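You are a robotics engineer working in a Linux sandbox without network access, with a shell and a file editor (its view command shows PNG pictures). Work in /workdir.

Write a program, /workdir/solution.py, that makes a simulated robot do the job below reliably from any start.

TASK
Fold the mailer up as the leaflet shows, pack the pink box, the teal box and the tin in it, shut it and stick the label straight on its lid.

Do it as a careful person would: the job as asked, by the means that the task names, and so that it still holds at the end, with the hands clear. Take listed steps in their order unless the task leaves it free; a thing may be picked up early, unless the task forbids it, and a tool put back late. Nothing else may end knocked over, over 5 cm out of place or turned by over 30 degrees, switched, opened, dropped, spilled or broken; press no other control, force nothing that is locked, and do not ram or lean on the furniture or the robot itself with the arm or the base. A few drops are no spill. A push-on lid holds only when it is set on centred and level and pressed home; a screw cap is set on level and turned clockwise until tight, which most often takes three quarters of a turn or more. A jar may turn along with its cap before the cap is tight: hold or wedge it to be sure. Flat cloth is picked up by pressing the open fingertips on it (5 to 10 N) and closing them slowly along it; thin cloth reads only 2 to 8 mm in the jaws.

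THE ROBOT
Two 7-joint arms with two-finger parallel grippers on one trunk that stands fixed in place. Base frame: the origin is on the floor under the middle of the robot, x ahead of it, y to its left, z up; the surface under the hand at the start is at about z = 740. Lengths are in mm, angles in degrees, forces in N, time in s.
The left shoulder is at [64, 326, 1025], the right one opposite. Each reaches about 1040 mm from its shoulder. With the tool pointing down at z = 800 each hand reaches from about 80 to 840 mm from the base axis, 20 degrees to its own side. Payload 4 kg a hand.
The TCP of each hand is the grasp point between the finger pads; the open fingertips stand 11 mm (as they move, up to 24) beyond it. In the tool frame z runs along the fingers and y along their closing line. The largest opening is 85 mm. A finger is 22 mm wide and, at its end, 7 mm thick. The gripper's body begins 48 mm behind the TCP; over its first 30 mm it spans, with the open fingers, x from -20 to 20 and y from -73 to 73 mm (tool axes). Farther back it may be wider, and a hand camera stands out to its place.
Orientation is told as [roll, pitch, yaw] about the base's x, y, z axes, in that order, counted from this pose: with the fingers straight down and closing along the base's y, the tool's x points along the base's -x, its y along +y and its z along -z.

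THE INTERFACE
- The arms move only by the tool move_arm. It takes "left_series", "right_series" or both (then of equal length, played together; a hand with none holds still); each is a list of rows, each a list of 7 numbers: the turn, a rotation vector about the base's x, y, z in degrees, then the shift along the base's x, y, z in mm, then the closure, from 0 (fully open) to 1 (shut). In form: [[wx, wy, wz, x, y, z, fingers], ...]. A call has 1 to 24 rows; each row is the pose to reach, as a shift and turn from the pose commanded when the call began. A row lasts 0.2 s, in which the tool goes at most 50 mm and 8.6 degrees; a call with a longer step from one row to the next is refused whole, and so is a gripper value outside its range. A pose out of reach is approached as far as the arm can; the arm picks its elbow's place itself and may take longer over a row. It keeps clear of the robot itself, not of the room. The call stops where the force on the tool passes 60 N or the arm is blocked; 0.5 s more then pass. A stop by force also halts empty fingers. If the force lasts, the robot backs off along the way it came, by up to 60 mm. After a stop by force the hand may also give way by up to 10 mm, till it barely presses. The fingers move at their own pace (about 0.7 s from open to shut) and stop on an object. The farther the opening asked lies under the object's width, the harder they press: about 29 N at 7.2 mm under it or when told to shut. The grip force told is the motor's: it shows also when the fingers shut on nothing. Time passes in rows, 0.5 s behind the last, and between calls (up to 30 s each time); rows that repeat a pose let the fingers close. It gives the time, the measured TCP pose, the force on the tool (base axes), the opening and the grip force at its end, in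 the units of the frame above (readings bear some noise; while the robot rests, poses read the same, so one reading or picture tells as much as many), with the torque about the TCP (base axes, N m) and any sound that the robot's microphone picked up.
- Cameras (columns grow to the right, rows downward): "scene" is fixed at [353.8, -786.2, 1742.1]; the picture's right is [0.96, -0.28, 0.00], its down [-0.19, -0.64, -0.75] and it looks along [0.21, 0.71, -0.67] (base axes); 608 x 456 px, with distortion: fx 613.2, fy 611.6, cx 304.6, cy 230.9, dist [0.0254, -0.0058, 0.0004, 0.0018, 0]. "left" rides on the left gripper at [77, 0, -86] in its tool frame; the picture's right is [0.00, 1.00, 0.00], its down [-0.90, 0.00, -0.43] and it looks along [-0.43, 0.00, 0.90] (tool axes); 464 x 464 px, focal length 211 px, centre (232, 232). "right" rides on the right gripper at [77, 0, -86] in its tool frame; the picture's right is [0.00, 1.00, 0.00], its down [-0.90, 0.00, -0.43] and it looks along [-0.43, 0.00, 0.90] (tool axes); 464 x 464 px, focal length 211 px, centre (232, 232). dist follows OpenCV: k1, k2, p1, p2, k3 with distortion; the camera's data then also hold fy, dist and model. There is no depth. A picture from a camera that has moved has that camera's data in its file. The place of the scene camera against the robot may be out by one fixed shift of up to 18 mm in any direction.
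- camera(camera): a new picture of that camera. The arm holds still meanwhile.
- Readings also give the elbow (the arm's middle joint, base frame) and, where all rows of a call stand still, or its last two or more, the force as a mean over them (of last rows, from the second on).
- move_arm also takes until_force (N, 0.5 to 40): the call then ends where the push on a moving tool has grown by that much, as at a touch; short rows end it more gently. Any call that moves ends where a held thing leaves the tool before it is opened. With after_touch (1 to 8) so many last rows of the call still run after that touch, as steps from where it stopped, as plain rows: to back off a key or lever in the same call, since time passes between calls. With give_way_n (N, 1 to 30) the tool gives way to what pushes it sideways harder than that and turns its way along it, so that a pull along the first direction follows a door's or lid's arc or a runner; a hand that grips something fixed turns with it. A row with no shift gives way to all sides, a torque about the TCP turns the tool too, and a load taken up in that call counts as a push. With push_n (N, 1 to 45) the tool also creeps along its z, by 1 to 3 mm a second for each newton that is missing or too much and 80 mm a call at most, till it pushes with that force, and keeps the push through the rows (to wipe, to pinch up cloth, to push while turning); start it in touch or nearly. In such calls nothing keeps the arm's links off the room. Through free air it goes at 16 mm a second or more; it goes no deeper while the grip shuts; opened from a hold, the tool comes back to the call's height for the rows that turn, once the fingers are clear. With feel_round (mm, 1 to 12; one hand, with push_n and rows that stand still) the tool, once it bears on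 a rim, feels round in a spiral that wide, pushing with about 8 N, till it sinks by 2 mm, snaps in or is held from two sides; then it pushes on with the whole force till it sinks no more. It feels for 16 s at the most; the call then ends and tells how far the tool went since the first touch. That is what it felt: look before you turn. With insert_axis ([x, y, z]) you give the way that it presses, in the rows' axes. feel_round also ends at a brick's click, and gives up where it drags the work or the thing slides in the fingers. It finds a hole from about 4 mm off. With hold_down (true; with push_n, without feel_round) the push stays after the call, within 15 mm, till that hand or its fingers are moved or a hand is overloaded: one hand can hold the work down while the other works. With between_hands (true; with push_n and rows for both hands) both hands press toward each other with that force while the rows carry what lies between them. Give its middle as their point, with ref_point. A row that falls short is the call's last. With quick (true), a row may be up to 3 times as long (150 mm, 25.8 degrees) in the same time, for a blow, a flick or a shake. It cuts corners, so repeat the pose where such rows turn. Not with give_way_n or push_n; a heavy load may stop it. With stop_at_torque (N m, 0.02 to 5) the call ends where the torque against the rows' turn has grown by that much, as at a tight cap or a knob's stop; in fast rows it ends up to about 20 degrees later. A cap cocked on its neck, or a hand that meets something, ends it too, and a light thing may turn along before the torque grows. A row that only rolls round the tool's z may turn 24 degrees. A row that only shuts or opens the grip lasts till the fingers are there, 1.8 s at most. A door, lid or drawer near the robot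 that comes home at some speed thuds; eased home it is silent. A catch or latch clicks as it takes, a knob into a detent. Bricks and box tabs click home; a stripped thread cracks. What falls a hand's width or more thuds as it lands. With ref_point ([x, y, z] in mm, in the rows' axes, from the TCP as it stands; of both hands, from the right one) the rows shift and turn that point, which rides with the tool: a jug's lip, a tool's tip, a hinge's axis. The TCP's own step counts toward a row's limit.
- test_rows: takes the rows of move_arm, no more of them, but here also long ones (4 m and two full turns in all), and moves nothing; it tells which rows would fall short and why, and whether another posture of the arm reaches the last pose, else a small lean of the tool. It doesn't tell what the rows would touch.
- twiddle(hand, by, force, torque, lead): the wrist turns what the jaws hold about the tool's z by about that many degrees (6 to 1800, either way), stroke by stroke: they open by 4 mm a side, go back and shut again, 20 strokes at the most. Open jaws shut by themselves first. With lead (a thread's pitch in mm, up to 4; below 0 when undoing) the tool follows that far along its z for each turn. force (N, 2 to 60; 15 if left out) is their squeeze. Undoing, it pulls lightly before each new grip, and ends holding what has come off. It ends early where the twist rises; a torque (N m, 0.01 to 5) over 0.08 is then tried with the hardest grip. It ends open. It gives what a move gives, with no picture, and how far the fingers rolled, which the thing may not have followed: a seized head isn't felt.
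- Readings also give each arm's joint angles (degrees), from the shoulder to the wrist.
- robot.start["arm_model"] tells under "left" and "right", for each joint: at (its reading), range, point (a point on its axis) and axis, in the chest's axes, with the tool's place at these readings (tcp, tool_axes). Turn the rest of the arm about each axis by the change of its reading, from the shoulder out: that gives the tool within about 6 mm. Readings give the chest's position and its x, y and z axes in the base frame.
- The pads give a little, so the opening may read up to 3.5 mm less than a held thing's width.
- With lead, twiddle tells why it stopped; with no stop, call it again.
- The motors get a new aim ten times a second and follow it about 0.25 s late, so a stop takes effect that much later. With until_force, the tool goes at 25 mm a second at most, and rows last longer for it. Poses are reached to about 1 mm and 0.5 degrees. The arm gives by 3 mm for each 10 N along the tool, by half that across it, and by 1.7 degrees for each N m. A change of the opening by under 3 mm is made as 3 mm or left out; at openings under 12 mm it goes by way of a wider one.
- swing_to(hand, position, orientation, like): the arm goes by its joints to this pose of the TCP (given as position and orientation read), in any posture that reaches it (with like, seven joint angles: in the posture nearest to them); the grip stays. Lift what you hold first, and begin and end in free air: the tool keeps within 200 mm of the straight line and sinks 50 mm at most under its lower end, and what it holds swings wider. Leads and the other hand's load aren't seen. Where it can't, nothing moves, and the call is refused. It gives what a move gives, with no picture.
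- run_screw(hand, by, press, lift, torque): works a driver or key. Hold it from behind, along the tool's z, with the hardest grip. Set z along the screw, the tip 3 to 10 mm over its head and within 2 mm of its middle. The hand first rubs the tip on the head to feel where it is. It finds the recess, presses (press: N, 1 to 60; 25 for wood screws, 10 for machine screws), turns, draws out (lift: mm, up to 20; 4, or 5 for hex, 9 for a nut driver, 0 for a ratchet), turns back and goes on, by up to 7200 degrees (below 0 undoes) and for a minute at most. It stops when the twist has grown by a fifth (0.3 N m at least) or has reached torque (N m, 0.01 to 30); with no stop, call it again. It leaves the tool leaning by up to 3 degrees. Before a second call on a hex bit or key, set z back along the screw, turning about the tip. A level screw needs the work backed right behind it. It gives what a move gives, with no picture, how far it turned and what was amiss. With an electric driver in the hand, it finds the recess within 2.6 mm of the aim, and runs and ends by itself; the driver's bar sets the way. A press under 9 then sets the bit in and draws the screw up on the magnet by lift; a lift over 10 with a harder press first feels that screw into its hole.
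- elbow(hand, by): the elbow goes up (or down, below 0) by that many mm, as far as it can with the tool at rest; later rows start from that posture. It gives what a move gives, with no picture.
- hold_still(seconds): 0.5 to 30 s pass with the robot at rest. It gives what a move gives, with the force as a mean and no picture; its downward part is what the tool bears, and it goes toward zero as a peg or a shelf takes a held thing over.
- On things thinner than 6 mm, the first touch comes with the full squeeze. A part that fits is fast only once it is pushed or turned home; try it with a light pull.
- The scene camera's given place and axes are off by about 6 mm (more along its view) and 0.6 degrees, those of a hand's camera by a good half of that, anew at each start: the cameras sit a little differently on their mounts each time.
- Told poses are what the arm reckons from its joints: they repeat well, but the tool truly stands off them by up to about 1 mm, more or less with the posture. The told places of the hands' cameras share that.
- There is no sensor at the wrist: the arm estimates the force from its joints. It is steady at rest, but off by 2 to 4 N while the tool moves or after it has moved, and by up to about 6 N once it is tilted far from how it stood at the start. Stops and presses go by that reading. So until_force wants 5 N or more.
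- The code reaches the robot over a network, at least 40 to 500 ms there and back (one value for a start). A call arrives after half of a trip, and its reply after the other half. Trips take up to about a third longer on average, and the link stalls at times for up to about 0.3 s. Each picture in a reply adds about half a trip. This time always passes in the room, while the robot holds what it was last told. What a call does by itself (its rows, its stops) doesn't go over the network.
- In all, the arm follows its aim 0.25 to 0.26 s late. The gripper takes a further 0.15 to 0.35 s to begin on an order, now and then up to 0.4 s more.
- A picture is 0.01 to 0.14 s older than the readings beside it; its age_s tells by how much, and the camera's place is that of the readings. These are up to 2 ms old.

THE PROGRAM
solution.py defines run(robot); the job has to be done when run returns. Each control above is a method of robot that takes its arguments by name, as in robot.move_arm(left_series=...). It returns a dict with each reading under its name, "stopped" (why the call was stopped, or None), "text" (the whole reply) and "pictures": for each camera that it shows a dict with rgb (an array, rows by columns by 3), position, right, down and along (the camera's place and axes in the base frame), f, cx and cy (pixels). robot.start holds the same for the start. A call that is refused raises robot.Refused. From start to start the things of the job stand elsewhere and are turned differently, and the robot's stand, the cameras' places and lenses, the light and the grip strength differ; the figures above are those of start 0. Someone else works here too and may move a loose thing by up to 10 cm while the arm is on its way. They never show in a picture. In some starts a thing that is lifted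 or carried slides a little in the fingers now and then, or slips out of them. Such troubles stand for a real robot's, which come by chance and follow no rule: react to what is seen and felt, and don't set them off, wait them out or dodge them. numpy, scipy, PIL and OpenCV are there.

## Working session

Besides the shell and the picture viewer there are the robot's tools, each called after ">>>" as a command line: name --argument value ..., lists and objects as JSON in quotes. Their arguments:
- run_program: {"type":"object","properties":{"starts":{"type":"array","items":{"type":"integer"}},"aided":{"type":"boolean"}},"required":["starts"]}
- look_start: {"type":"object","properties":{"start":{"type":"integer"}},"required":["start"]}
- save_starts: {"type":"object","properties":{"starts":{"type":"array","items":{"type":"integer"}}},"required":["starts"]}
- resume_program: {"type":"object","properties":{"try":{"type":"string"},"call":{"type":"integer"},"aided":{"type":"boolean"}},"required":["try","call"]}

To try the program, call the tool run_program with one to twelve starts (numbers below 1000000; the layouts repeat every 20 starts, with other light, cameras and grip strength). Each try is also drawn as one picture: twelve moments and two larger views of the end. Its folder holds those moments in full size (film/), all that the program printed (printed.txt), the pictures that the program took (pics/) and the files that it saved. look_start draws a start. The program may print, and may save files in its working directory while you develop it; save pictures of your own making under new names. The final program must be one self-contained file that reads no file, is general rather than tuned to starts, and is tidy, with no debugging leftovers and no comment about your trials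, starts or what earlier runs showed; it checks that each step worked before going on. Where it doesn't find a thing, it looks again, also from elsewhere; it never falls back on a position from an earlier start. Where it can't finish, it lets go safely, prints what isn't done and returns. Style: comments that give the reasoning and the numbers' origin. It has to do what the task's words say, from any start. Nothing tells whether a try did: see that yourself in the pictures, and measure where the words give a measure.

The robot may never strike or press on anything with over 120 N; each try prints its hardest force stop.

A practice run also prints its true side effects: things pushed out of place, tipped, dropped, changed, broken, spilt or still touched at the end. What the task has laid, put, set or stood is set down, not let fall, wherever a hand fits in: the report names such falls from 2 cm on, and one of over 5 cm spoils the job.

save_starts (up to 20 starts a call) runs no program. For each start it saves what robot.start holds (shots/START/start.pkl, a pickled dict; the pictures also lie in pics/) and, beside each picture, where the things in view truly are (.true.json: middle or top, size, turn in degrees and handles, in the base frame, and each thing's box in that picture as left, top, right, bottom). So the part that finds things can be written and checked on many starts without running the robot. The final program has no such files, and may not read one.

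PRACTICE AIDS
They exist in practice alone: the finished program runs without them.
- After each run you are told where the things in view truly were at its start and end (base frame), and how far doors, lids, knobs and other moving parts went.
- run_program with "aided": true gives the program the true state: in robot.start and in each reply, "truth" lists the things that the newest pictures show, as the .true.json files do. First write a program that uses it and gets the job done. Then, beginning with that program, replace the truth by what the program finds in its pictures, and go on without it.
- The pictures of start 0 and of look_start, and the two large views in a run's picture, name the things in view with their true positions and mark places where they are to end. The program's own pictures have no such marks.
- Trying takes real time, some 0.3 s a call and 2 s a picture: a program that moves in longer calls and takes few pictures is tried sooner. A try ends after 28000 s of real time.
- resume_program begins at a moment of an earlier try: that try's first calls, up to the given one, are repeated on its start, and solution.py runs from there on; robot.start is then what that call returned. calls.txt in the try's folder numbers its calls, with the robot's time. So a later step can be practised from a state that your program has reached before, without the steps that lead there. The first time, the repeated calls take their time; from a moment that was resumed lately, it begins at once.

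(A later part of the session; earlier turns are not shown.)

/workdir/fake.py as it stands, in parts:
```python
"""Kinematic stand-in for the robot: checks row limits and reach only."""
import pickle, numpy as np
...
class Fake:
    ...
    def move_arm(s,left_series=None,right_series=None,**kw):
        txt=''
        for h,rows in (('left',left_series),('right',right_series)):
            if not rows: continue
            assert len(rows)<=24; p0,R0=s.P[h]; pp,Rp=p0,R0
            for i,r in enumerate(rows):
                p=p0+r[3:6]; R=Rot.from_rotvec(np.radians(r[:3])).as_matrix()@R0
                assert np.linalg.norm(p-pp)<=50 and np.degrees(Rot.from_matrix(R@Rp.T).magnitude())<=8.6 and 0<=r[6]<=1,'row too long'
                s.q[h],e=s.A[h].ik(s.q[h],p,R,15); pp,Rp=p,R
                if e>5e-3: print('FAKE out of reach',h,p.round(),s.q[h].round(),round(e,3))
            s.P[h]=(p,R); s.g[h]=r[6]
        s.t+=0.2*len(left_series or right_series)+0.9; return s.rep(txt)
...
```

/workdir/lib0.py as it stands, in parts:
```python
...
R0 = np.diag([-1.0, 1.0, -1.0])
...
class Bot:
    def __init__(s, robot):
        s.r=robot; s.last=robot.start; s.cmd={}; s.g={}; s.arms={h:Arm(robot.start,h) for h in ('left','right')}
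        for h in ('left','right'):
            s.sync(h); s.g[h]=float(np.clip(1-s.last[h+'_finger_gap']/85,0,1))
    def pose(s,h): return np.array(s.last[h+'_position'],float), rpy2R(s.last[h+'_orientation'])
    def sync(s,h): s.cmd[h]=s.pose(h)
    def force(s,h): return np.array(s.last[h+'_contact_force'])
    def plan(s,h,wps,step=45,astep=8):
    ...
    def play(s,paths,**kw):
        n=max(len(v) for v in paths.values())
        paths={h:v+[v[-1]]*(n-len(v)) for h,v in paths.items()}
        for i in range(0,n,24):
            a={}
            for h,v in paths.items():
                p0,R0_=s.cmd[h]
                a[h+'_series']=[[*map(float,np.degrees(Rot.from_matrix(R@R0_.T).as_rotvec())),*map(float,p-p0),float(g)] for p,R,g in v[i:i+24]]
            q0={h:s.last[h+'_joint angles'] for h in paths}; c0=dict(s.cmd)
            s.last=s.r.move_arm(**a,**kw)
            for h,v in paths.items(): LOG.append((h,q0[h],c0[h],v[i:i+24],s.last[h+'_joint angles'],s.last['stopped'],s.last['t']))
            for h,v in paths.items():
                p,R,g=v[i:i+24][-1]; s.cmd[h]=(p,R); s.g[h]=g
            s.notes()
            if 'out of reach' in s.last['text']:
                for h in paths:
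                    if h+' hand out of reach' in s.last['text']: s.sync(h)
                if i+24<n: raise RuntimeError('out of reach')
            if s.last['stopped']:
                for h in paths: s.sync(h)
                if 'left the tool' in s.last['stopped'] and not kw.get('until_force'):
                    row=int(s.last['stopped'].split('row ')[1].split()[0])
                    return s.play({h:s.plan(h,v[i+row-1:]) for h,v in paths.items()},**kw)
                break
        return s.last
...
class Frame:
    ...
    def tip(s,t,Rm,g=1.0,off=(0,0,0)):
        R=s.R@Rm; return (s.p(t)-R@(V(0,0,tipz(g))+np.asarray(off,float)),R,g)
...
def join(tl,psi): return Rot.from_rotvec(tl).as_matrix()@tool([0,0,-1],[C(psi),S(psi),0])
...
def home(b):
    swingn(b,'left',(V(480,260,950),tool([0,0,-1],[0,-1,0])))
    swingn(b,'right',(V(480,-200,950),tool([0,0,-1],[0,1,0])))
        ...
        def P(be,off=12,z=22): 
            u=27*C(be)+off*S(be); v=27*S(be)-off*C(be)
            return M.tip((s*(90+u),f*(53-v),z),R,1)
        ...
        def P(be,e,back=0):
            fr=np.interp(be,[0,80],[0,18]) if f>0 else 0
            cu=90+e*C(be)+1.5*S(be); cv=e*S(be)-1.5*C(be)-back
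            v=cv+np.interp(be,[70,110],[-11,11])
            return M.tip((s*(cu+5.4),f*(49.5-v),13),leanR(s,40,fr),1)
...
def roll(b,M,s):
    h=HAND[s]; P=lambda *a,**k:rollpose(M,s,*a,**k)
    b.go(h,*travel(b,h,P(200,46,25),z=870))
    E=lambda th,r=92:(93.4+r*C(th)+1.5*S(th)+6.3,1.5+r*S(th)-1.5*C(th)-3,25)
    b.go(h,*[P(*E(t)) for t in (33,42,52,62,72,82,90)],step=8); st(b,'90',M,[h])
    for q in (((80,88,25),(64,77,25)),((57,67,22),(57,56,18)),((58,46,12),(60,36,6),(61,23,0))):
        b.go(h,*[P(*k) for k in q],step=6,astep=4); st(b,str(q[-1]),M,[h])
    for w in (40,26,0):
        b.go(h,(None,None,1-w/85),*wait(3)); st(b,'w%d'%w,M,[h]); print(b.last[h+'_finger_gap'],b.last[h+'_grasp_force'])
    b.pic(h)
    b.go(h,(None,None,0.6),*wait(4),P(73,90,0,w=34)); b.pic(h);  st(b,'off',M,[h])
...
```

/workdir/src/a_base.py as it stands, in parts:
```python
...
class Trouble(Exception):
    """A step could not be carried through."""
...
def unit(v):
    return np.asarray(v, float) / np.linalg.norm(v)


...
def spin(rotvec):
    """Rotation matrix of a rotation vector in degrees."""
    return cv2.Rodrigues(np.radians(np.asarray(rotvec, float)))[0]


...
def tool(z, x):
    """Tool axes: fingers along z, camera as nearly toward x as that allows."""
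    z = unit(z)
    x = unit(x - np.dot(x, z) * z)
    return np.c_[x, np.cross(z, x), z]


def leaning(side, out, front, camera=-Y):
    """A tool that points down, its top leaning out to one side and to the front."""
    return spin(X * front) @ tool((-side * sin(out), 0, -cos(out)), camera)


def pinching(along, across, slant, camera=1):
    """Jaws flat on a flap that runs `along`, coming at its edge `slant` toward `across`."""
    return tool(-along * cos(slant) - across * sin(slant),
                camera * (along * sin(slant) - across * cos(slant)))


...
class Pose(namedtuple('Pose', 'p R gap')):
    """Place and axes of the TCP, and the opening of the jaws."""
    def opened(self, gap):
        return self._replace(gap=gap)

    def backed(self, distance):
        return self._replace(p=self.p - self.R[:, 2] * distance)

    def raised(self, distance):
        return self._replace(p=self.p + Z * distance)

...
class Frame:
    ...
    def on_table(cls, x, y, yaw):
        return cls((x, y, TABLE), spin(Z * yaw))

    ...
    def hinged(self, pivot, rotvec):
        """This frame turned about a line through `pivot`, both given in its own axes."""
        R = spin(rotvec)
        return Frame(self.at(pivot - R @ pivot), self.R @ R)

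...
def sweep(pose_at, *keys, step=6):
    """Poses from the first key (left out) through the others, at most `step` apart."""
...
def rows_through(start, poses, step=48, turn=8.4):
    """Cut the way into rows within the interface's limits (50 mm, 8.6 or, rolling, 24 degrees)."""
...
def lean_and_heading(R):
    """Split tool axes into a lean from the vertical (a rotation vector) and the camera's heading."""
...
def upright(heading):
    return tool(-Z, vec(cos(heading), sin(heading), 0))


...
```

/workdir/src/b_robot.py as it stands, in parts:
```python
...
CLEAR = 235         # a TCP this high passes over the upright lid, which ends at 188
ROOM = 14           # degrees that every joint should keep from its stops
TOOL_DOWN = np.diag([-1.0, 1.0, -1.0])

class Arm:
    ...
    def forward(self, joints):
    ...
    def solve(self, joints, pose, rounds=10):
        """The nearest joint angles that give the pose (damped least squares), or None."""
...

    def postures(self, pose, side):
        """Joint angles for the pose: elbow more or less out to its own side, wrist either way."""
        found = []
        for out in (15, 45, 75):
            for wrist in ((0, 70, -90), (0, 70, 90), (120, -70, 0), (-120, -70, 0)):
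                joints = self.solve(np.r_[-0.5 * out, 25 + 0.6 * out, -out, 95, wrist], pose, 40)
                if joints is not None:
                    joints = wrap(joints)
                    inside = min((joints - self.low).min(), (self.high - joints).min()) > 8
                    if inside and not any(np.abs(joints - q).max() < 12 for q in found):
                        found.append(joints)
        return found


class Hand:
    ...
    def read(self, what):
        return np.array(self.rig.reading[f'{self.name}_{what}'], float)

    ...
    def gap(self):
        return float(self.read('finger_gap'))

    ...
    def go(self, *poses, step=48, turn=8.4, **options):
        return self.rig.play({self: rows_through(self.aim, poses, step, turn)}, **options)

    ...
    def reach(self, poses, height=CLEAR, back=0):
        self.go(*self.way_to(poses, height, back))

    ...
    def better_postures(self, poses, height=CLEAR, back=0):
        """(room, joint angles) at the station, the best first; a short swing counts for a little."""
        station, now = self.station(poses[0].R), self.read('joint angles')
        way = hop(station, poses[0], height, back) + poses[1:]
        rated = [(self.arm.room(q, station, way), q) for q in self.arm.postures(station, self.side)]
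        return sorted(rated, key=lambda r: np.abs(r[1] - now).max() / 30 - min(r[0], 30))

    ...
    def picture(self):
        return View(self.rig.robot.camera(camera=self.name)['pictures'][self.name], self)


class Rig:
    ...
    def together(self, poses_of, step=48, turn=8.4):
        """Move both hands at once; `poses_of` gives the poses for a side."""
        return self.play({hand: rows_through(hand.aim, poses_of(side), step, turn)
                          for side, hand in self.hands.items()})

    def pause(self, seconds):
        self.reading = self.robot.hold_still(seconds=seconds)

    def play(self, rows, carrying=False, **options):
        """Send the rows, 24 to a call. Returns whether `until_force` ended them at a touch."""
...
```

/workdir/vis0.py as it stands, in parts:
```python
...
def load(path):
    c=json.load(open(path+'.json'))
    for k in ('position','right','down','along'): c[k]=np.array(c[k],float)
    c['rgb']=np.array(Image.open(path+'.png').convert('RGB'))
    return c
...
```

```bash
cd /workdir/src && sed -i 's/def postures(self, pose, side):/def postures(self, pose):/; s/self.arm.postures(station, self.side)/self.arm.postures(station)/' b_robot.py && cat > d_fold.py <<'E'
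# ------------------------------------------------------------ working on the card
#
# A crease springs back to about 0.6 of the angle it was bent to, so every wall and flap
# is bent far past its place. The blank weighs next to nothing: while one hand bends, the
# other holds. The arm gives about 0.4 mm for each newton, so a pose that lies 5 mm inside
# the card presses on it with 10 to 15 N.

def viewpoint(box, side, heading):
    """Above one end of the box, the box in the part of the picture that the fingers leave free."""
    p = box.at((side * 130, -45, 255))
    camera = vec(cos(heading), sin(heading), 0)
    fingers = unit(box.at((0, 10, 20)) - 45 * camera - p)
    return Pose(p, spin(lean_and_heading(tool(fingers, camera))[0]) @ upright(heading), 60)


def and_away(box, side, poses):
    """The poses and the way back to the viewpoint, for judging a step's reach as a whole."""
    return poses + hop(poses[-1], viewpoint(box, side, lean_and_heading(poses[-1].R)[1]), CLEAR)


def check_grip(hand, low, high, what):
    if not low <= hand.gap <= high:
        raise Trouble(f'the {hand.name} hand missed {what} (its jaws read {hand.gap:.1f} mm)')


def bend_wall(rig, box, wall):
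    """Bend the front or back wall up by its left ear, the only edge that can be got at."""
    left, right = rig.hands[LEFT], rig.hands[RIGHT]

    def hold(z, x=45, y=-20):
        return box.tip((x, y, 4.5 + z), leaning(RIGHT, 8, 0, X))

    def at_ear_tip(out, z):
        return box.pad((-133 - out, wall * 69, z), leaning(LEFT, 7, 0, wall * Y), 51, -X)

    def lifting(angle):
        # The pad presses 5 mm into the 43 mm long ear's end and takes it along by friction.
        return at_ear_tip(38 * cos(angle) - 43, 38 * sin(angle) + min(3, 0.3 * angle))

    def on_ear(angle, ear=0, gap=0, out=0, sink=0):
        along = vec(0, wall * cos(angle), sin(angle))
        across = -X * cos(ear) + vec(0, -wall * sin(angle), cos(angle)) * sin(ear)
        point = vec(-90 - out, wall * 49.5, 1.5 - sink) + 17 * across + 21 * along
        return box.tip(point, pinching(along, across, 68), gap)

    lift = sweep(lifting, 0, 80, step=5)
    regrip = hop(at_ear_tip(-30, 58), on_ear(0, 80, 76, out=4), 70, back=35)
    # The ear is straightened as the wall rises, which keeps the wrist off the table.
    rise = sweep(on_ear, (0, 80), (5, 65), (35, 45), (65, 20), (85, 0))
    over = sweep(lambda angle: on_ear(angle, sink=1), 85, 124)
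    loose = on_ear(72, gap=17)
    leave = sweep(on_ear, 124, 72) + [loose] * 4

    right.reach(and_away(box, RIGHT, [hold(10), hold(70)]))
    right.go(hold(-9), step=6)
    left.reach(and_away(box, LEFT, [at_ear_tip(8, 8)] + lift + regrip + rise + over + leave))
    left.go(at_ear_tip(7, 0), at_ear_tip(-5, 0), step=3)
    left.go(*lift, at_ear_tip(-30, 58), step=10)
    left.go(*regrip, *[on_ear(0, 80)] * 4)
    check_grip(left, 1.6, 4.6, 'the ear')
    left.go(*rise)
    right.go(hold(70), hold(120, 215, -35))
    left.go(*over, *over[-1:] * 8, *leave, loose.backed(60).raised(10), step=15)


def crease_wall(rig, box, wall, standing):
    """Lay a wall that stands at an angle over onto the floor panel, so that it stays upright."""
    left, right = rig.hands[LEFT], rig.hands[RIGHT]
    start = min(standing - 10, 75)

    def face(angle, radius, off):
        return (wall * (49.5 + radius * cos(angle) + 1.5 * sin(angle) + off),
                1.5 + radius * sin(angle) - 1.5 * cos(angle))

    if wall == BACK:
        def hold(z):
            return box.tip((-162, 0, 5.3 + z), leaning(LEFT, 12, 0, -X))

        def push(angle, x=-30, radius=43, out=8, back=8, off=0):
            return box.tip((x, *face(angle, radius, off)), leaning(RIGHT, out, -back, Y), spot=-11 * X)

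        # The lid stands on this wall: sweep it over by its top first, then slide down to the wall.
        swept = ([push(start, 40, 172, 35, 0, off=25)]
                 + sweep(lambda angle: push(angle, 40, 172, 35, 0), start, 130, step=5)
                 + sweep(push, (130, 40, 172, 35, 0), (132, -30, 43, 8, 8), step=10))
        back, press = 0, 15
    else:
        def hold(z):
            return box.tip((-35, 18, 5 + z), leaning(LEFT, 20, 12))

        def push(angle, off=0):
            return box.tip((45, *face(angle, 42, off + 7)), leaning(RIGHT, 8, 12, X)).raised(1)

        swept = [push(start, off=25)] + sweep(push, start, 132, step=5)
        back, press = 70, 13

    def flatten(angle):
        return push(angle).raised(-np.interp(angle, (100, 124, 132, 150, 161), (1, 2, 3, 9, 12)))

    down, up = sweep(flatten, 132, 163, step=3), sweep(flatten, 163, 80, step=4)
    left.reach(and_away(box, LEFT, [hold(10), hold(10).backed(back)]), back=back)
    left.go(hold(-press), step=6)
    right.reach(and_away(box, RIGHT, swept + down + up))
    right.go(*swept, *down)
    rig.pause(6)    # the crease creeps under load
    right.go(*up, push(80, off=40).raised(40))
    left.go(hold(10).backed(80))


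def wall_grip(box, side, z, gap=0):
    return box.tip((side * 35, -49.5, z), leaning(side, 12, 0, side * X), gap)


def take_front_wall(rig, box, side, then=()):
    """Pinch the front wall low down: that fixes the box and can carry it."""
    hand = rig.hands[side]
    hand.reach(and_away(box, side, [wall_grip(box, side, 70, 30), wall_grip(box, side, 16, 30), *then]))
    hand.go(wall_grip(box, side, 16, 30), *[wall_grip(box, side, 16)] * 5, step=15)
    check_grip(hand, 1.6, 4.6, 'the front wall')
    return hand


def leave_front_wall(hand, box):
    side = hand.side
    hand.go(wall_grip(box, side, 16), *[wall_grip(box, side, 16, 26)] * 4, wall_grip(box, side, 100, 26),
            step=20)


def slide_box(rig, box, goal):
    hand = take_front_wall(rig, box, LEFT, [wall_grip(goal, LEFT, 16)])
    hand.go(wall_grip(goal, LEFT, 16), step=15)
    leave_front_wall(hand, goal)


def ear_push(box, side, wall, angle, radius=None, off=0):
    """The shut fingertips behind an ear; the edge of theirs that bears changes as the ear turns."""
    if radius is None:
        radius = np.interp(angle, (0, 70, 90, 110, 150), (30, 33, 27, 25, 32))
    x = 95.4 + radius * cos(angle) + 1.5 * sin(angle)
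    inward = radius * sin(angle) - 1.5 * cos(angle) - off + np.interp(angle, (70, 110), (-11, 11))
    front = np.interp(angle, (0, 80), (0, 18)) if wall == BACK else 0   # keeps the hand off the lid
    return box.tip((side * x, wall * (49.5 - inward), 13), leaning(side, 40, front))


def fold_ears(rig, box, side):
    hand = rig.hands[side]
    for wall in (BACK, FRONT):
        def push(angle):
            return ear_push(box, side, wall, angle)

        behind = ear_push(box, side, wall, 0, 26, 38)
        inward, outward = sweep(push, 0, 152, step=8), sweep(push, 152, 55, step=10)
        hand.reach(and_away(box, side, [behind] + inward + [rolling(box, side, 61, 23, 0)]),
                   CLEAR if wall == BACK else 90, back=70)
        hand.go(push(0), *inward, step=10)
        rig.pause(3)
        hand.go(*outward, outward[-1].backed(80), step=20)


def scoop_side(rig, box, side):
    """Tip the box so that a finger gets under the flat side flap, and stand the flap up."""
    hand, holder = rig.hands[side], rig.hands[-side]

    def tipped(angle):
        return wall_grip(box.hinged(vec(0, 51, 0), -angle * X), -side, 15)

    def finger(out, z):
        return box.pad((side * (93.5 + out), -32, z), leaning(side, 40, 0), 51, side * X)

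    def lifting(angle):
        return finger(86 * cos(angle), 7 + 86 * sin(angle) - 6 * min(1, angle / 45))

    holder.go(*sweep(tipped, 0, 12, step=3))
    hand.reach([finger(112, 20), lifting(88)], 90)
    hand.go(finger(112, 7), finger(86, 7), *sweep(lifting, 0, 20, step=5), step=6)
    holder.go(*sweep(tipped, 12, 0, step=3), wall_grip(box, -side, 12))
    hand.go(*sweep(lifting, 20, 88, step=5), finger(20, 90), finger(50, 130), step=12)


def rolling(box, side, x, z, out, gap=58):
    return box.pad((side * x, -2, z + 1), leaning(side, out, 5), gap, -side * X)


def roll_side(rig, box, side):
    """Roll the side flap over the ears, squeeze it into a double wall and press its tab home."""
    hand = rig.hands[side]

    def behind(angle):
        return rolling(box, side, 99.7 + 92 * cos(angle) + 1.5 * sin(angle),
                       92 * sin(angle) - 1.5 * cos(angle) - 1.5, 25)

    def on_top(z):
        return box.tip((side * 90, 0, z), leaning(side, 0, 6))

    # The inner finger leads the flap's end up, over and down; the outer one arrives outside.
    up = [behind(angle) for angle in (33, 42, 52, 62, 72, 82, 90)]
    over = [rolling(box, side, *key) for key in ((80, 88, 25), (64, 77, 25), (57, 67, 22), (57, 56, 18),
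                                                 (58, 46, 12), (60, 36, 6), (61, 23, 0))]
    hand.reach(and_away(box, side, [rolling(box, side, 200, 46, 25)] + up + over), 130)
    hand.go(*up, step=8)
    hand.go(*over, *[over[-1].opened(38)] * 3, *[over[-1].opened(0)] * 5, step=6, turn=4)
    caught = hand.gap
    hand.go(*[over[-1].opened(34)] * 5, rolling(box, side, 73, 90, 0, 34))
    if not 7 <= caught <= 12:   # outer wall, ears and inner wall are 3 mm each
        raise Trouble(f'the inner wall was not caught (the jaws read {caught:.1f} mm)')
    hand.go(*[on_top(90)] * 4, on_top(60))
    hand.go(*[on_top(44)] * 3, step=3)
    hand.go(on_top(90))


def bend_wings(rig, box):
    """Pinch both wings of the upright lid and swing them in, one hand holding for the other."""
    def on_wing(side, angle, gap=0):
        along = vec(side * cos(angle), -sin(angle), 0)
        return box.tip(vec(side * 82, 50.5, 106) + 20 * along, pinching(along, Z, 55, -1), gap)

    def swung(side, *angles):
        return sweep(lambda angle: on_wing(side, angle), *angles)

    for side, hand in rig.hands.items():
        hand.reach(and_away(box, side, [on_wing(side, 0, 34)] + swung(side, 0, 132, 68)), back=50)
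    rig.together(lambda side: [on_wing(side, 0)] * 5)
    for hand in rig.hands.values():
        check_grip(hand, 1.6, 4.6, 'a wing')
    for side in (RIGHT, LEFT):
        rig.hands[side].go(*swung(side, 0, 132), *[on_wing(side, 132)] * 8, *swung(side, 132, 68))
    rig.together(lambda side: [on_wing(side, 68, 17)] * 4 + [on_wing(side, 68, 17).backed(70)])


def crease_wings(rig, box):
    """Slide the jaws over lid and wing and squeeze the wing flat: then it rests past square."""
    def astride(side, x, gap, behind=54.5, z=104):
        return box.tip((side * x, behind - gap / 2, z), leaning(side, 35, 0, side * X), gap)

    for side, hand in rig.hands.items():
        hand.reach(and_away(box, side, [astride(side, 130, 28), astride(side, 68, 28)]), back=40)
    rig.together(lambda side: [astride(side, 68, 28)], step=6)
    rig.together(lambda side: [astride(side, 68, 20)] * 3 + [astride(side, 68, 13, 53)] * 3
                 + [astride(side, 68, 8, 52).opened(3)] * 13)
    rig.together(lambda side: [astride(side, 68, 16)] * 3 + [astride(side, 68, 28)] * 3
                 + [astride(side, 130, 28)], step=8)
    rig.together(lambda side: [astride(side, 175, 28, z=170)])


def on_side_wall(box, side, z):
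    return box.tip((side * 98.5, -8, 50 + z), leaning(side, 30, 0, side * X), 47)


def hold_side_wall(rig, box, side=LEFT):
    """Press on the top of a side wall, outside of the lid's way."""
    hand = rig.hands[side]
    hand.reach(and_away(box, side, [on_side_wall(box, side, 8)]), back=60)
    hand.go(*[on_side_wall(box, side, -7)] * 3, step=4)
    return hand


def bend_tuck(rig, box):
    """Bend the tuck flap only so far that it keeps the spring that later holds the lid down."""
    hand = rig.hands[RIGHT]

    def on_tuck(angle, gap=0):
        along = vec(0, -sin(angle), cos(angle))
        return box.tip(vec(15, 51.5, 146) + 20 * along, pinching(along, X, 40, -1), gap)

    bend, unbend = sweep(on_tuck, 0, 100, step=5), sweep(on_tuck, 100, 48)
    hand.reach(and_away(box, RIGHT, [on_tuck(0, 34)] + bend + unbend), 250, back=50)
    hand.go(*[on_tuck(0)] * 5)
    check_grip(hand, 1.6, 4.6, 'the tuck flap')
    hand.go(*bend, *bend[-1:] * 10, *unbend, *[on_tuck(48, 17)] * 4, on_tuck(48, 17).backed(60))


def shut_lid(rig, box):
    """Hold lid and tuck flap in a V between the jaws and lead the flap in behind the front wall."""
    hand = rig.hands[RIGHT]

    def on_lid(angle, along, off):
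        return vec(20, 49.5 - along * cos(angle) + off * sin(angle),
                   50.6 + along * sin(angle) + off * cos(angle))

    def jaws(point, pitch, gap, finger):
        toward = finger * vec(0, sin(pitch), cos(pitch))
        return box.pad(point, leaning(RIGHT, 12, 90 - pitch, X), gap, toward, ahead=2.3)

    def in_vee(angle):
        # The lower pad bears on the flap, which is bent to 130 degrees, 26 mm from its crease.
        point = on_lid(angle, 95.5 + 26 * cos(130) + 1.5 * sin(130), 1.5 * cos(130) - 26 * sin(130))
        return jaws(point, angle + np.interp(angle, (15, 45, 88.5), (35, 25, 0)), 24, -1)

    def on_top(angle, pitch=80, gap=46, off=1.5):
        return jaws(on_lid(angle, 69.5, off), pitch, gap, 1)

    down = [jaws(vec(20, 31, z), 88.5, 24, -1) for z in (195, 165, 150)] + [in_vee(88.5)]
    swing = sweep(in_vee, 88.5, 15, step=4)
    # With the flap's end behind the wall, the lower finger steps out and the upper one presses on.
    let_in = sweep(on_top, (15, 50, 24), (13, 80, 46), step=5)
    hand.reach(and_away(box, RIGHT, down + swing + let_in), 250)
    hand.go(*down, step=5)
    hand.go(*swing)
    hand.go(*let_in)
    hand.go(on_top(6), *[on_top(0, off=-1)] * 3, *[on_top(0, off=-6)] * 8, on_top(10), step=3)
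    hand.go(on_top(0, off=90))


E
cd /workdir && cat > fake2.py <<'E'
"""Kinematic stand-in for the robot: checks row limits and reach only."""
import pickle, numpy as np
from scipy.spatial.transform import Rotation as Rot
def loadsrc(*parts):
    g={}; exec(compile(''.join(open(f'/workdir/src/{p}.py').read() for p in parts),'src','exec'),g); return g
class Refused(Exception): pass
class Fake:
    Refused=Refused
    def __init__(s,g,start=18,q=None):
        s.g_=g; s.start=pickle.load(open(f'/workdir/shots/{start}/start.pkl','rb')); s.A={h:g['Arm'](s.start,h) for h in ('left','right')}
        s.q={h:np.array(s.start[h+'_joint angles'],float) for h in s.A}; s.gap={h:85 for h in s.A}; s.t=0; s.calls=0; s.log=[]; s.swings=[]; s.tag=''
        if q: s.q.update({h:np.array(v,float) for h,v in q.items()})
        s.P={h:s.A[h].forward(s.q[h])[:2] for h in s.A}; s.start={**s.start,**s.rep()}
    def rep(s,text=''):
        d={'t':s.t,'stopped':None,'text':text,'truth':[],'pictures':{}}
        for h in s.A:
            p,R=s.P[h]; d.update({h+'_position':p.tolist(),h+'_orientation':Rot.from_matrix(R@s.g_['TOOL_DOWN']).as_euler('xyz',degrees=True).tolist(),h+'_contact_force':[0,0,0],h+'_finger_gap':s.gap[h],h+'_grasp_force':0,h+'_joint angles':s.q[h].tolist()})
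        s.calls+=1; return d
    def move_arm(s,left_series=None,right_series=None,**kw):
        txt=''
        for h,rows in (('left',left_series),('right',right_series)):
            if not rows: continue
            assert len(rows)<=24; p0,R0=s.P[h]; pp,Rp=p0,R0; A=s.A[h]
            for i,r in enumerate(rows):
                p=p0+r[3:6]; R=Rot.from_rotvec(np.radians(r[:3])).as_matrix()@R0
                rv=Rot.from_matrix(R@Rp.T).as_rotvec(degrees=True); roll=np.linalg.norm(np.cross(rv,Rp[:,2]))<0.05 and np.linalg.norm(p-pp)<0.05
                assert np.linalg.norm(p-pp)<=50 and np.linalg.norm(rv)<=(24 if roll else 8.6) and 0<=r[6]<=1,'row too long'
                q=A.solve(s.q[h],s.g_['Pose'](p,R,0),25); pp,Rp=p,R
                m=-99 if q is None else min((q-A.low).min(),(A.high-q).min())
                if q is not None: s.q[h]=q
                s.log.append((s.tag,h,p,R,85*(1-r[6]),s.q[h],m))
            s.P[h]=(p,R); s.gap[h]=85*(1-r[6])
        s.t+=0.2*len(left_series or right_series)+0.9; return s.rep(txt)
    def swing_to(s,hand,position,orientation,like=None):
        R=Rot.from_euler('xyz',orientation,degrees=True).as_matrix()@s.g_['TOOL_DOWN']; s.swings.append((s.tag,hand[0],s.q[hand].round().astype(int).tolist(),np.round(like).astype(int).tolist()))
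        s.q[hand]=s.A[hand].solve(np.array(like),s.g_['Pose'](np.array(position),R,0),40)
        s.P[hand]=(np.array(position),R); s.t+=7; return s.rep()
    def hold_still(s,seconds): s.t+=seconds; return s.rep()
    def camera(s,camera): s.t+=0.5; return {'pictures':{camera:None},'truth':[]}
E
cat > t6.py <<'E'
import sys,time,numpy as np
from fake2 import *
g=loadsrc('a_base','b_robot','d_fold'); globals().update({k:v for k,v in g.items() if k[0]!='_'})
g['check_grip']=lambda *a:None
def seq(x,y,out,x2=None,verbose=True):
    f=Fake(g); box=Frame.on_table(x,y,-90); q={}
    for s,h in ((-1,'left'),(1,'right')):
        q[h]=f.A[h].solve(np.r_[-0.5*out,25+0.6*out,-out,95,0,70,0],Pose(vec(480,-s*250,1070),upright(0),0),60)
    f=Fake(g,q=q); rig=Rig(f)
    def look(sides=(-1,1)):
        rig.play({rig.hands[s]:rows_through(rig.hands[s].aim,hop(rig.hands[s].aim,viewpoint(box,s,lean_and_heading(rig.hands[s].aim.R)[1]),235)) for s in sides})
    def do(tag,fn,*a,lk=(-1,1)):
        f.tag=tag
        try: r=fn(rig,box,*a)
        except Trouble as e:
            r=None
            if 'caught' not in str(e): print('   TROUBLE',tag,e)
        if lk: look(lk)
        return r
    look()
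    for w in (1,-1):
        do(f'bend{w}',bend_wall,w); do(f'crease{w}',crease_wall,w,67)
    for s in (-1,1):
        h=do(f'take{s}',take_front_wall,-s,lk=(s,)); do(f'ears{s}',fold_ears,s,lk=()); do(f'scoop{s}',scoop_side,s,lk=()); do(f'roll{s}',roll_side,s,lk=()); leave_front_wall(h,box); look()
    if x2: do('slide',slide_box,Frame.on_table(x2,y,-90),lk=()); box=Frame.on_table(x2,y,-90); look()
    do('wings',bend_wings); do('wings2',crease_wings); do('side',hold_side_wall,lk=(1,)); do('tuck',bend_tuck,lk=(1,)); do('shut',shut_lid)
    m={}
    for l in f.log: m[l[0]]=min(m.get(l[0],99),l[6])
    print(x,y,out,'t',round(f.t),'calls',f.calls,'low',{k:round(v) for k,v in m.items() if v<14})
    for s in f.swings: print('   swing',*s)
    return f
if __name__=='__main__':
    for out in (30,50,70):
        t=time.time(); seq(555,0,out); print(time.time()-t)
    for x,y in ((470,60),(555,110),(555,-70),(590,0)): seq(x,y,50)
E
python3 t6.py
```

```text
   TROUBLE crease1 the right arm cannot reach
555 0 30 t 366 calls 116 low {'bend1': 7, 'tuck': 13}
   swing tuck r [26, 17, 30, 103, -52, 63, -62] [-16, 16, -29, 100, -36, 62, -86]
2.3880348205566406
   TROUBLE crease1 the right arm cannot reach
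555 0 50 t 358 calls 114 low {'bend1': 7, 'tuck': 13}
2.2129368782043457
   TROUBLE crease1 the right arm cannot reach
555 0 70 t 358 calls 114 low {'bend1': 7, 'tuck': 13}
2.2522387504577637
   TROUBLE bend-1 the left arm cannot reach
470 60 50 t 396 calls 122 low {'crease1': 8, 'ears1': 14, 'wings': 8, 'tuck': 5}
   swing bend1 l [-47, 17, -57, 104, -16, 61, -1] [8, 11, 1, 91, -7, 78, -6]
   swing crease-1 r [-9, 8, -26, 113, -41, 45, -80] [-42, 48, -104, 91, -127, -86, 33]
   swing ears-1 l [-72, 37, -108, 120, 33, 41, 134] [-42, 52, -100, 99, 30, 58, 125]
   swing ears1 r [-42, 50, -105, 113, -130, -48, 15] [-42, 52, -100, 99, 29, 58, 124]
   swing tuck r [70, 10, 65, 116, -55, 57, -66] [-38, 62, -111, 99, -136, -66, 21]
   TROUBLE crease1 the right arm cannot reach
555 110 50 t 372 calls 118 low {'bend-1': 13}
   swing ears-1 l [-62, 51, -103, 107, 47, 54, 134] [-43, 47, -95, 99, -158, -55, -49]
   swing wings l [-57, 66, -109, 99, -133, -69, 41] [-14, 15, -27, 97, -31, 65, 90]
   TROUBLE bend1 the left arm cannot reach
555 -70 50 t 379 calls 118 low {'crease1': -99, 'tuck': 10, 'shut': 12}
   swing ears1 r [-30, 19, -29, 101, -33, 57, -70] [-43, 47, -95, 99, -158, -55, -49]
   swing wings r [-59, 40, -93, 108, -145, -44, -42] [-14, 14, -27, 98, -31, 65, 90]
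   swing tuck r [33, 22, 56, 103, -58, 78, -49] [-16, 16, -29, 100, -36, 62, -86]
   TROUBLE bend1 the left arm cannot reach
   TROUBLE crease1 the right arm cannot reach
590 0 50 t 330 calls 106 low {}
```

```bash
cd /workdir && python3 - <<'E'
import re
s=open('src/d_fold.py').read()
s=s.replace("""        back, press = 0, 15
""","""        clear = push(80, 40, 120, 35, 0, off=40)
        back, press = 0, 15
""").replace("""        back, press = 70, 13
""","""        clear = push(80, off=40).raised(40)
        back, press = 70, 13
""").replace("sweep(flatten, 163, 80, step=4)","sweep(flatten, 163, 100, step=4) + [clear]").replace("    right.go(*up, push(80, off=40).raised(40))\n","    right.go(*up, step=15)\n")
s=s[:s.index('def slide_box')]+s[s.index('def ear_push'):]
open('src/d_fold.py','w').write(s)
E
cat > t7.py <<'E'
import sys,time,numpy as np
from fake2 import *
g=loadsrc('a_base','b_robot','d_fold'); globals().update({k:v for k,v in g.items() if k[0]!='_'})
g['check_grip']=lambda *a:None
f0=Fake(g); Q={h:f0.A[h].solve(np.r_[-25,55,-50,95,0,70,0],Pose(vec(480,-s*250,1070),upright(0),0),60) for s,h in ((-1,'left'),(1,'right'))}
print(Q)
def one(x,y,fns):
    f=Fake(g,q=Q); rig=Rig(f); box=Frame.on_table(x,y,-90)
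    rig.together(lambda s:[viewpoint(box,s,0)])
    for fn,*a in fns:
        try: fn(rig,box,*a)
        except Trouble as e:
            if 'caught' not in str(e): return '  X '
    return '%3d%s'%(min(l[6] for l in f.log),'*' if f.swings else ' ')
S={'bendB':[(bend_wall,1)],'creaseB':[(crease_wall,1,67)],'bendF':[(bend_wall,-1)],'creaseF':[(crease_wall,-1,67)],
'left':[(take_front_wall,1),(fold_ears,-1),(scoop_side,-1),(roll_side,-1)],'right':[(take_front_wall,-1),(fold_ears,1),(scoop_side,1),(roll_side,1)],'wings':[(bend_wings,),(crease_wings,)],'shut':[(hold_side_wall,),(bend_tuck,),(shut_lid,)]}
ys=(-60,-20,20,60,100,130)
for n,fns in S.items():
    print(n,' '.join('x%d:['%x+''.join(one(x,y,fns) for y in ys)+']' for x in (470,510,540,560,600)),flush=True)
E
time python3 t7.py
```

```text
{'left': array([-19.29578339,  21.49333122, -44.13196462,  81.81800281,
        14.90087785,  82.66842237, -24.73577415]), 'right': array([-19.2762358 ,  21.51749434, -44.12781263,  81.77759196,
        14.92114691,  82.66765551, -24.72136681])}
bendB x470:[ 15  24* 25* 27* 30* 26*] x510:[ 24* 25* 26* 28* 28* 14 ] x540:[  4  13  21* 22* 14  15 ] x560:[  X   X   6  13  15  16 ] x600:[  X   X   X   X   X   X ]
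creaseB x470:[ 27  28  30  32  31  31 ] x510:[ 34  35  34  31  26  16 ] x540:[ 26  25  22  18  11   X ] x560:[ 16  14  10   3   X   X ] x600:[  X   X   X   X   X   X ]
bendF x470:[ 10   6   3   1   X   X ] x510:[ 16  13  10   7   5   3 ] x540:[ 21  18  15  12  10   9 ] x560:[ 24  21  18  15  13  12 ] x600:[ 24  24  25  22  20  19 ]
creaseF x470:[ 11* 17* 22* 25* 24* 23*] x510:[ 17  20  18  17  16  16 ] x540:[ 22  26  26  24  22  21 ] x560:[ 25  29  31  28  26  24 ] x600:[ 32  35  38  34  31  30 ]
left x470:[ 14  13  13  15  17  16 ] x510:[ 21  21  21  22  18  15 ] x540:[ 27  26  25  20  16  18*] x560:[ 30  26  22  18  14  19*] x600:[ 24  20  17  19* 18* 18*]
right x470:[ 15  13  13  14  14  16 ] x510:[ 22  21  21  21  22  23 ] x540:[ 20  25  26  27  27  28 ] x560:[ 18  22  26  30  31  32 ] x600:[ 19* 17  20  24  26  28 ]
wings x470:[  8* 10  10   8*  7*  6*] x510:[ 14  16  16  14  13  10 ] x540:[ 19  21  21  19  17  17 ] x560:[ 22  24  24  22  21  20 ] x600:[ 29  31  31  29  27  27 ]
shut x470:[  X   X   X   4*  2*  2*] x510:[  2   3   6* 10* 14* 14*] x540:[  7   9  11  13  19* 22*] x560:[ 11  12  14  17  15  15 ] x600:[ 18  19  21  23  12   X ]
real	1m5.409s
user	1m5.193s
sys	0m0.352s
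```

```bash
cd /workdir; ls; ls src; cat src/a_base.py
```

```text
L.py
exp
fake.py
fake2.py
kin0.py
lib0.py
mont.py
pics
runs
shots
solution.py
src
start0
t1.py
t2.py
t3.py
t4.py
t5.py
t6.py
t7.py
v
vis0.py
a_base.py
b_robot.py
d_fold.py
"""Fold a roll-end mailer, pack it, shut it and label it, with two arms.

The hand cameras fit a jointed model of the mailer to its outline against the table.
Every step starts from such a fit, and the next fit tells whether it worked or has to
be done again. Lengths are in mm, angles in degrees, forces in N.

The mailer's own frame has its origin under the middle of the floor panel, x along
the box's length, y toward the lid and z up. The work is done with y pointing away
from the robot, so that each hand has one end of the box to itself.
"""
from collections import namedtuple

import cv2
import numpy as np
from scipy.spatial.transform import Rotation

TABLE = 740.0
LEFT, RIGHT = -1, 1     # sign of the mailer's x on that side
FRONT, BACK = -1, 1     # sign of the mailer's y at that wall
SQUARE = -90.0          # the mailer's yaw with its front wall toward the robot
X, Y, Z = np.eye(3)


class Trouble(Exception):
    """A step could not be carried through."""


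# ------------------------------------------------------------------------ geometry

def vec(*values):
    return np.array(values, float)


def unit(v):
    return np.asarray(v, float) / np.linalg.norm(v)


def sin(degrees):
    return np.sin(np.radians(degrees))


def cos(degrees):
    return np.cos(np.radians(degrees))


def wrap(degrees, period=360):
    return (degrees + period / 2) % period - period / 2


def spin(rotvec):
    """Rotation matrix of a rotation vector in degrees."""
    return cv2.Rodrigues(np.radians(np.asarray(rotvec, float)))[0]


def spin_of(R):
    return Rotation.from_matrix(R).as_rotvec(degrees=True)


def tool(z, x):
    """Tool axes: fingers along z, camera as nearly toward x as that allows."""
    z = unit(z)
    x = unit(x - np.dot(x, z) * z)
    return np.c_[x, np.cross(z, x), z]


def leaning(side, out, front, camera=-Y):
    """A tool that points down, its top leaning out to one side and to the front."""
    return spin(X * front) @ tool((-side * sin(out), 0, -cos(out)), camera)


def pinching(along, across, slant, camera=1):
    """Jaws flat on a flap that runs `along`, coming at its edge `slant` toward `across`."""
    return tool(-along * cos(slant) - across * sin(slant),
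                camera * (along * sin(slant) - across * cos(slant)))


def tip_reach(gap):
    """How far the fingertips stand beyond the TCP: they swing on links 57 mm long."""
    return np.sqrt(57.15 ** 2 - (gap / 2 - 5.5) ** 2) - 32.7


class Pose(namedtuple('Pose', 'p R gap')):
    """Place and axes of the TCP, and the opening of the jaws."""

    def opened(self, gap):
        return self._replace(gap=gap)

    def backed(self, distance):
        return self._replace(p=self.p - self.R[:, 2] * distance)

    def raised(self, distance):
        return self._replace(p=self.p + Z * distance)

    def above(self, height):
        return self.raised(max(0, TABLE + height - self.p[2]))


class Frame:
    def __init__(self, origin, R):
        self.origin, self.R = np.asarray(origin, float), R

    @classmethod
    def on_table(cls, x, y, yaw):
        return cls((x, y, TABLE), spin(Z * yaw))

    def at(self, points):
        return np.asarray(points, float) @ self.R.T + self.origin

    def local(self, points):
        return (np.asarray(points, float) - self.origin) @ self.R

    def shifted(self, *offset):
        return Frame(self.at(offset), self.R)

    def hinged(self, pivot, rotvec):
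        """This frame turned about a line through `pivot`, both given in its own axes."""
        R = spin(rotvec)
        return Frame(self.at(pivot - R @ pivot), self.R @ R)

    def tip(self, point, R, gap=0, spot=(0, 0, 0)):
        """The pose that puts the middle of the fingertips, or a `spot` off it, at `point`."""
        R = self.R @ R
        return Pose(self.at(point) - R @ (Z * tip_reach(gap) + spot), R, gap)

    def pad(self, point, R, gap, toward, ahead=0):
        """The same for the end of one pad: that of the finger on the side `toward`."""
        return self.tip(point, R, gap, (0, np.sign(R[:, 1] @ toward) * gap / 2, ahead))


def sweep(pose_at, *keys, step=6):
    """Poses from the first key (left out) through the others, at most `step` apart."""
    keys = [np.atleast_1d(key).astype(float) for key in keys]
    poses = []
    for a, b in zip(keys, keys[1:]):
        n = max(1, int(np.ceil(np.abs(b - a).max() / step)))
        poses += [pose_at(*(a + (b - a) * k / n)) for k in range(1, n + 1)]
    return poses


def rows_through(start, poses, step=48, turn=8.4):
    """Cut the way into rows within the interface's limits (50 mm, 8.6 or, rolling, 24 degrees)."""
    rows = []
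    for goal in poses:
        shift, rotvec = goal.p - start.p, spin_of(goal.R @ start.R.T)
        rolls = np.linalg.norm(shift) + np.linalg.norm(np.cross(rotvec, start.R[:, 2])) < 1e-3
        n = max(np.linalg.norm(shift) / step, np.linalg.norm(rotvec) / (23 if rolls else turn))
        n = max(1, int(np.ceil(n - 1e-6)))
        rows += [Pose(start.p + shift * k / n, spin(rotvec * k / n) @ start.R, goal.gap)
                 for k in range(1, n + 1)]
        start = goal
    return rows


def lean_and_heading(R):
    """Split tool axes into a lean from the vertical (a rotation vector) and the camera's heading."""
    axis = np.cross(-Z, R[:, 2])
    size = np.linalg.norm(axis)
    lean = axis / max(size, 1e-9) * np.degrees(np.arctan2(size, -R[2, 2]))
    camera = spin(-lean) @ R[:, 0]
    return lean, np.degrees(np.arctan2(camera[1], camera[0]))


def upright(heading):
    return tool(-Z, vec(cos(heading), sin(heading), 0))


def crossing(start, goal, long_way=False):
    """From one pose to another in free air. Large turns are made first, on the spot."""
    (lean0, heading0), (lean1, heading1) = lean_and_heading(start.R), lean_and_heading(goal.R)
    change = wrap(heading1 - heading0)
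    if long_way:
        change -= 360 * np.sign(change)
    poses = []
    if abs(change) > 60:
        poses = [Pose(start.p, spin(lean0) @ upright(heading0 + change * k / 4), goal.gap)
                 for k in range(1, 5)]
        heading0, change = heading0 + change, 0
    n = max(1, int(np.ceil((abs(change) + np.linalg.norm(lean1 - lean0)) / 25)))
    return poses + [Pose(start.p + (goal.p - start.p) * k / n,
                         spin(lean0 + (lean1 - lean0) * k / n) @ upright(heading0 + change * k / n),
                         goal.gap) for k in range(1, n + 1)]


def hop(start, goal, height, back=0, long_way=False):
    """Rise to `height`, cross over, and come down; the last `back` mm run along the fingers."""
    rise, near = start.above(height), goal.backed(back)
    poses = [rise] + crossing(rise, near.above(height), long_way) + [near, goal]
    return [b for a, b in zip([start] + poses, poses)
            if b.gap != a.gap or not (np.allclose(a.p, b.p) and np.allclose(a.R, b.R))] or [goal]
```

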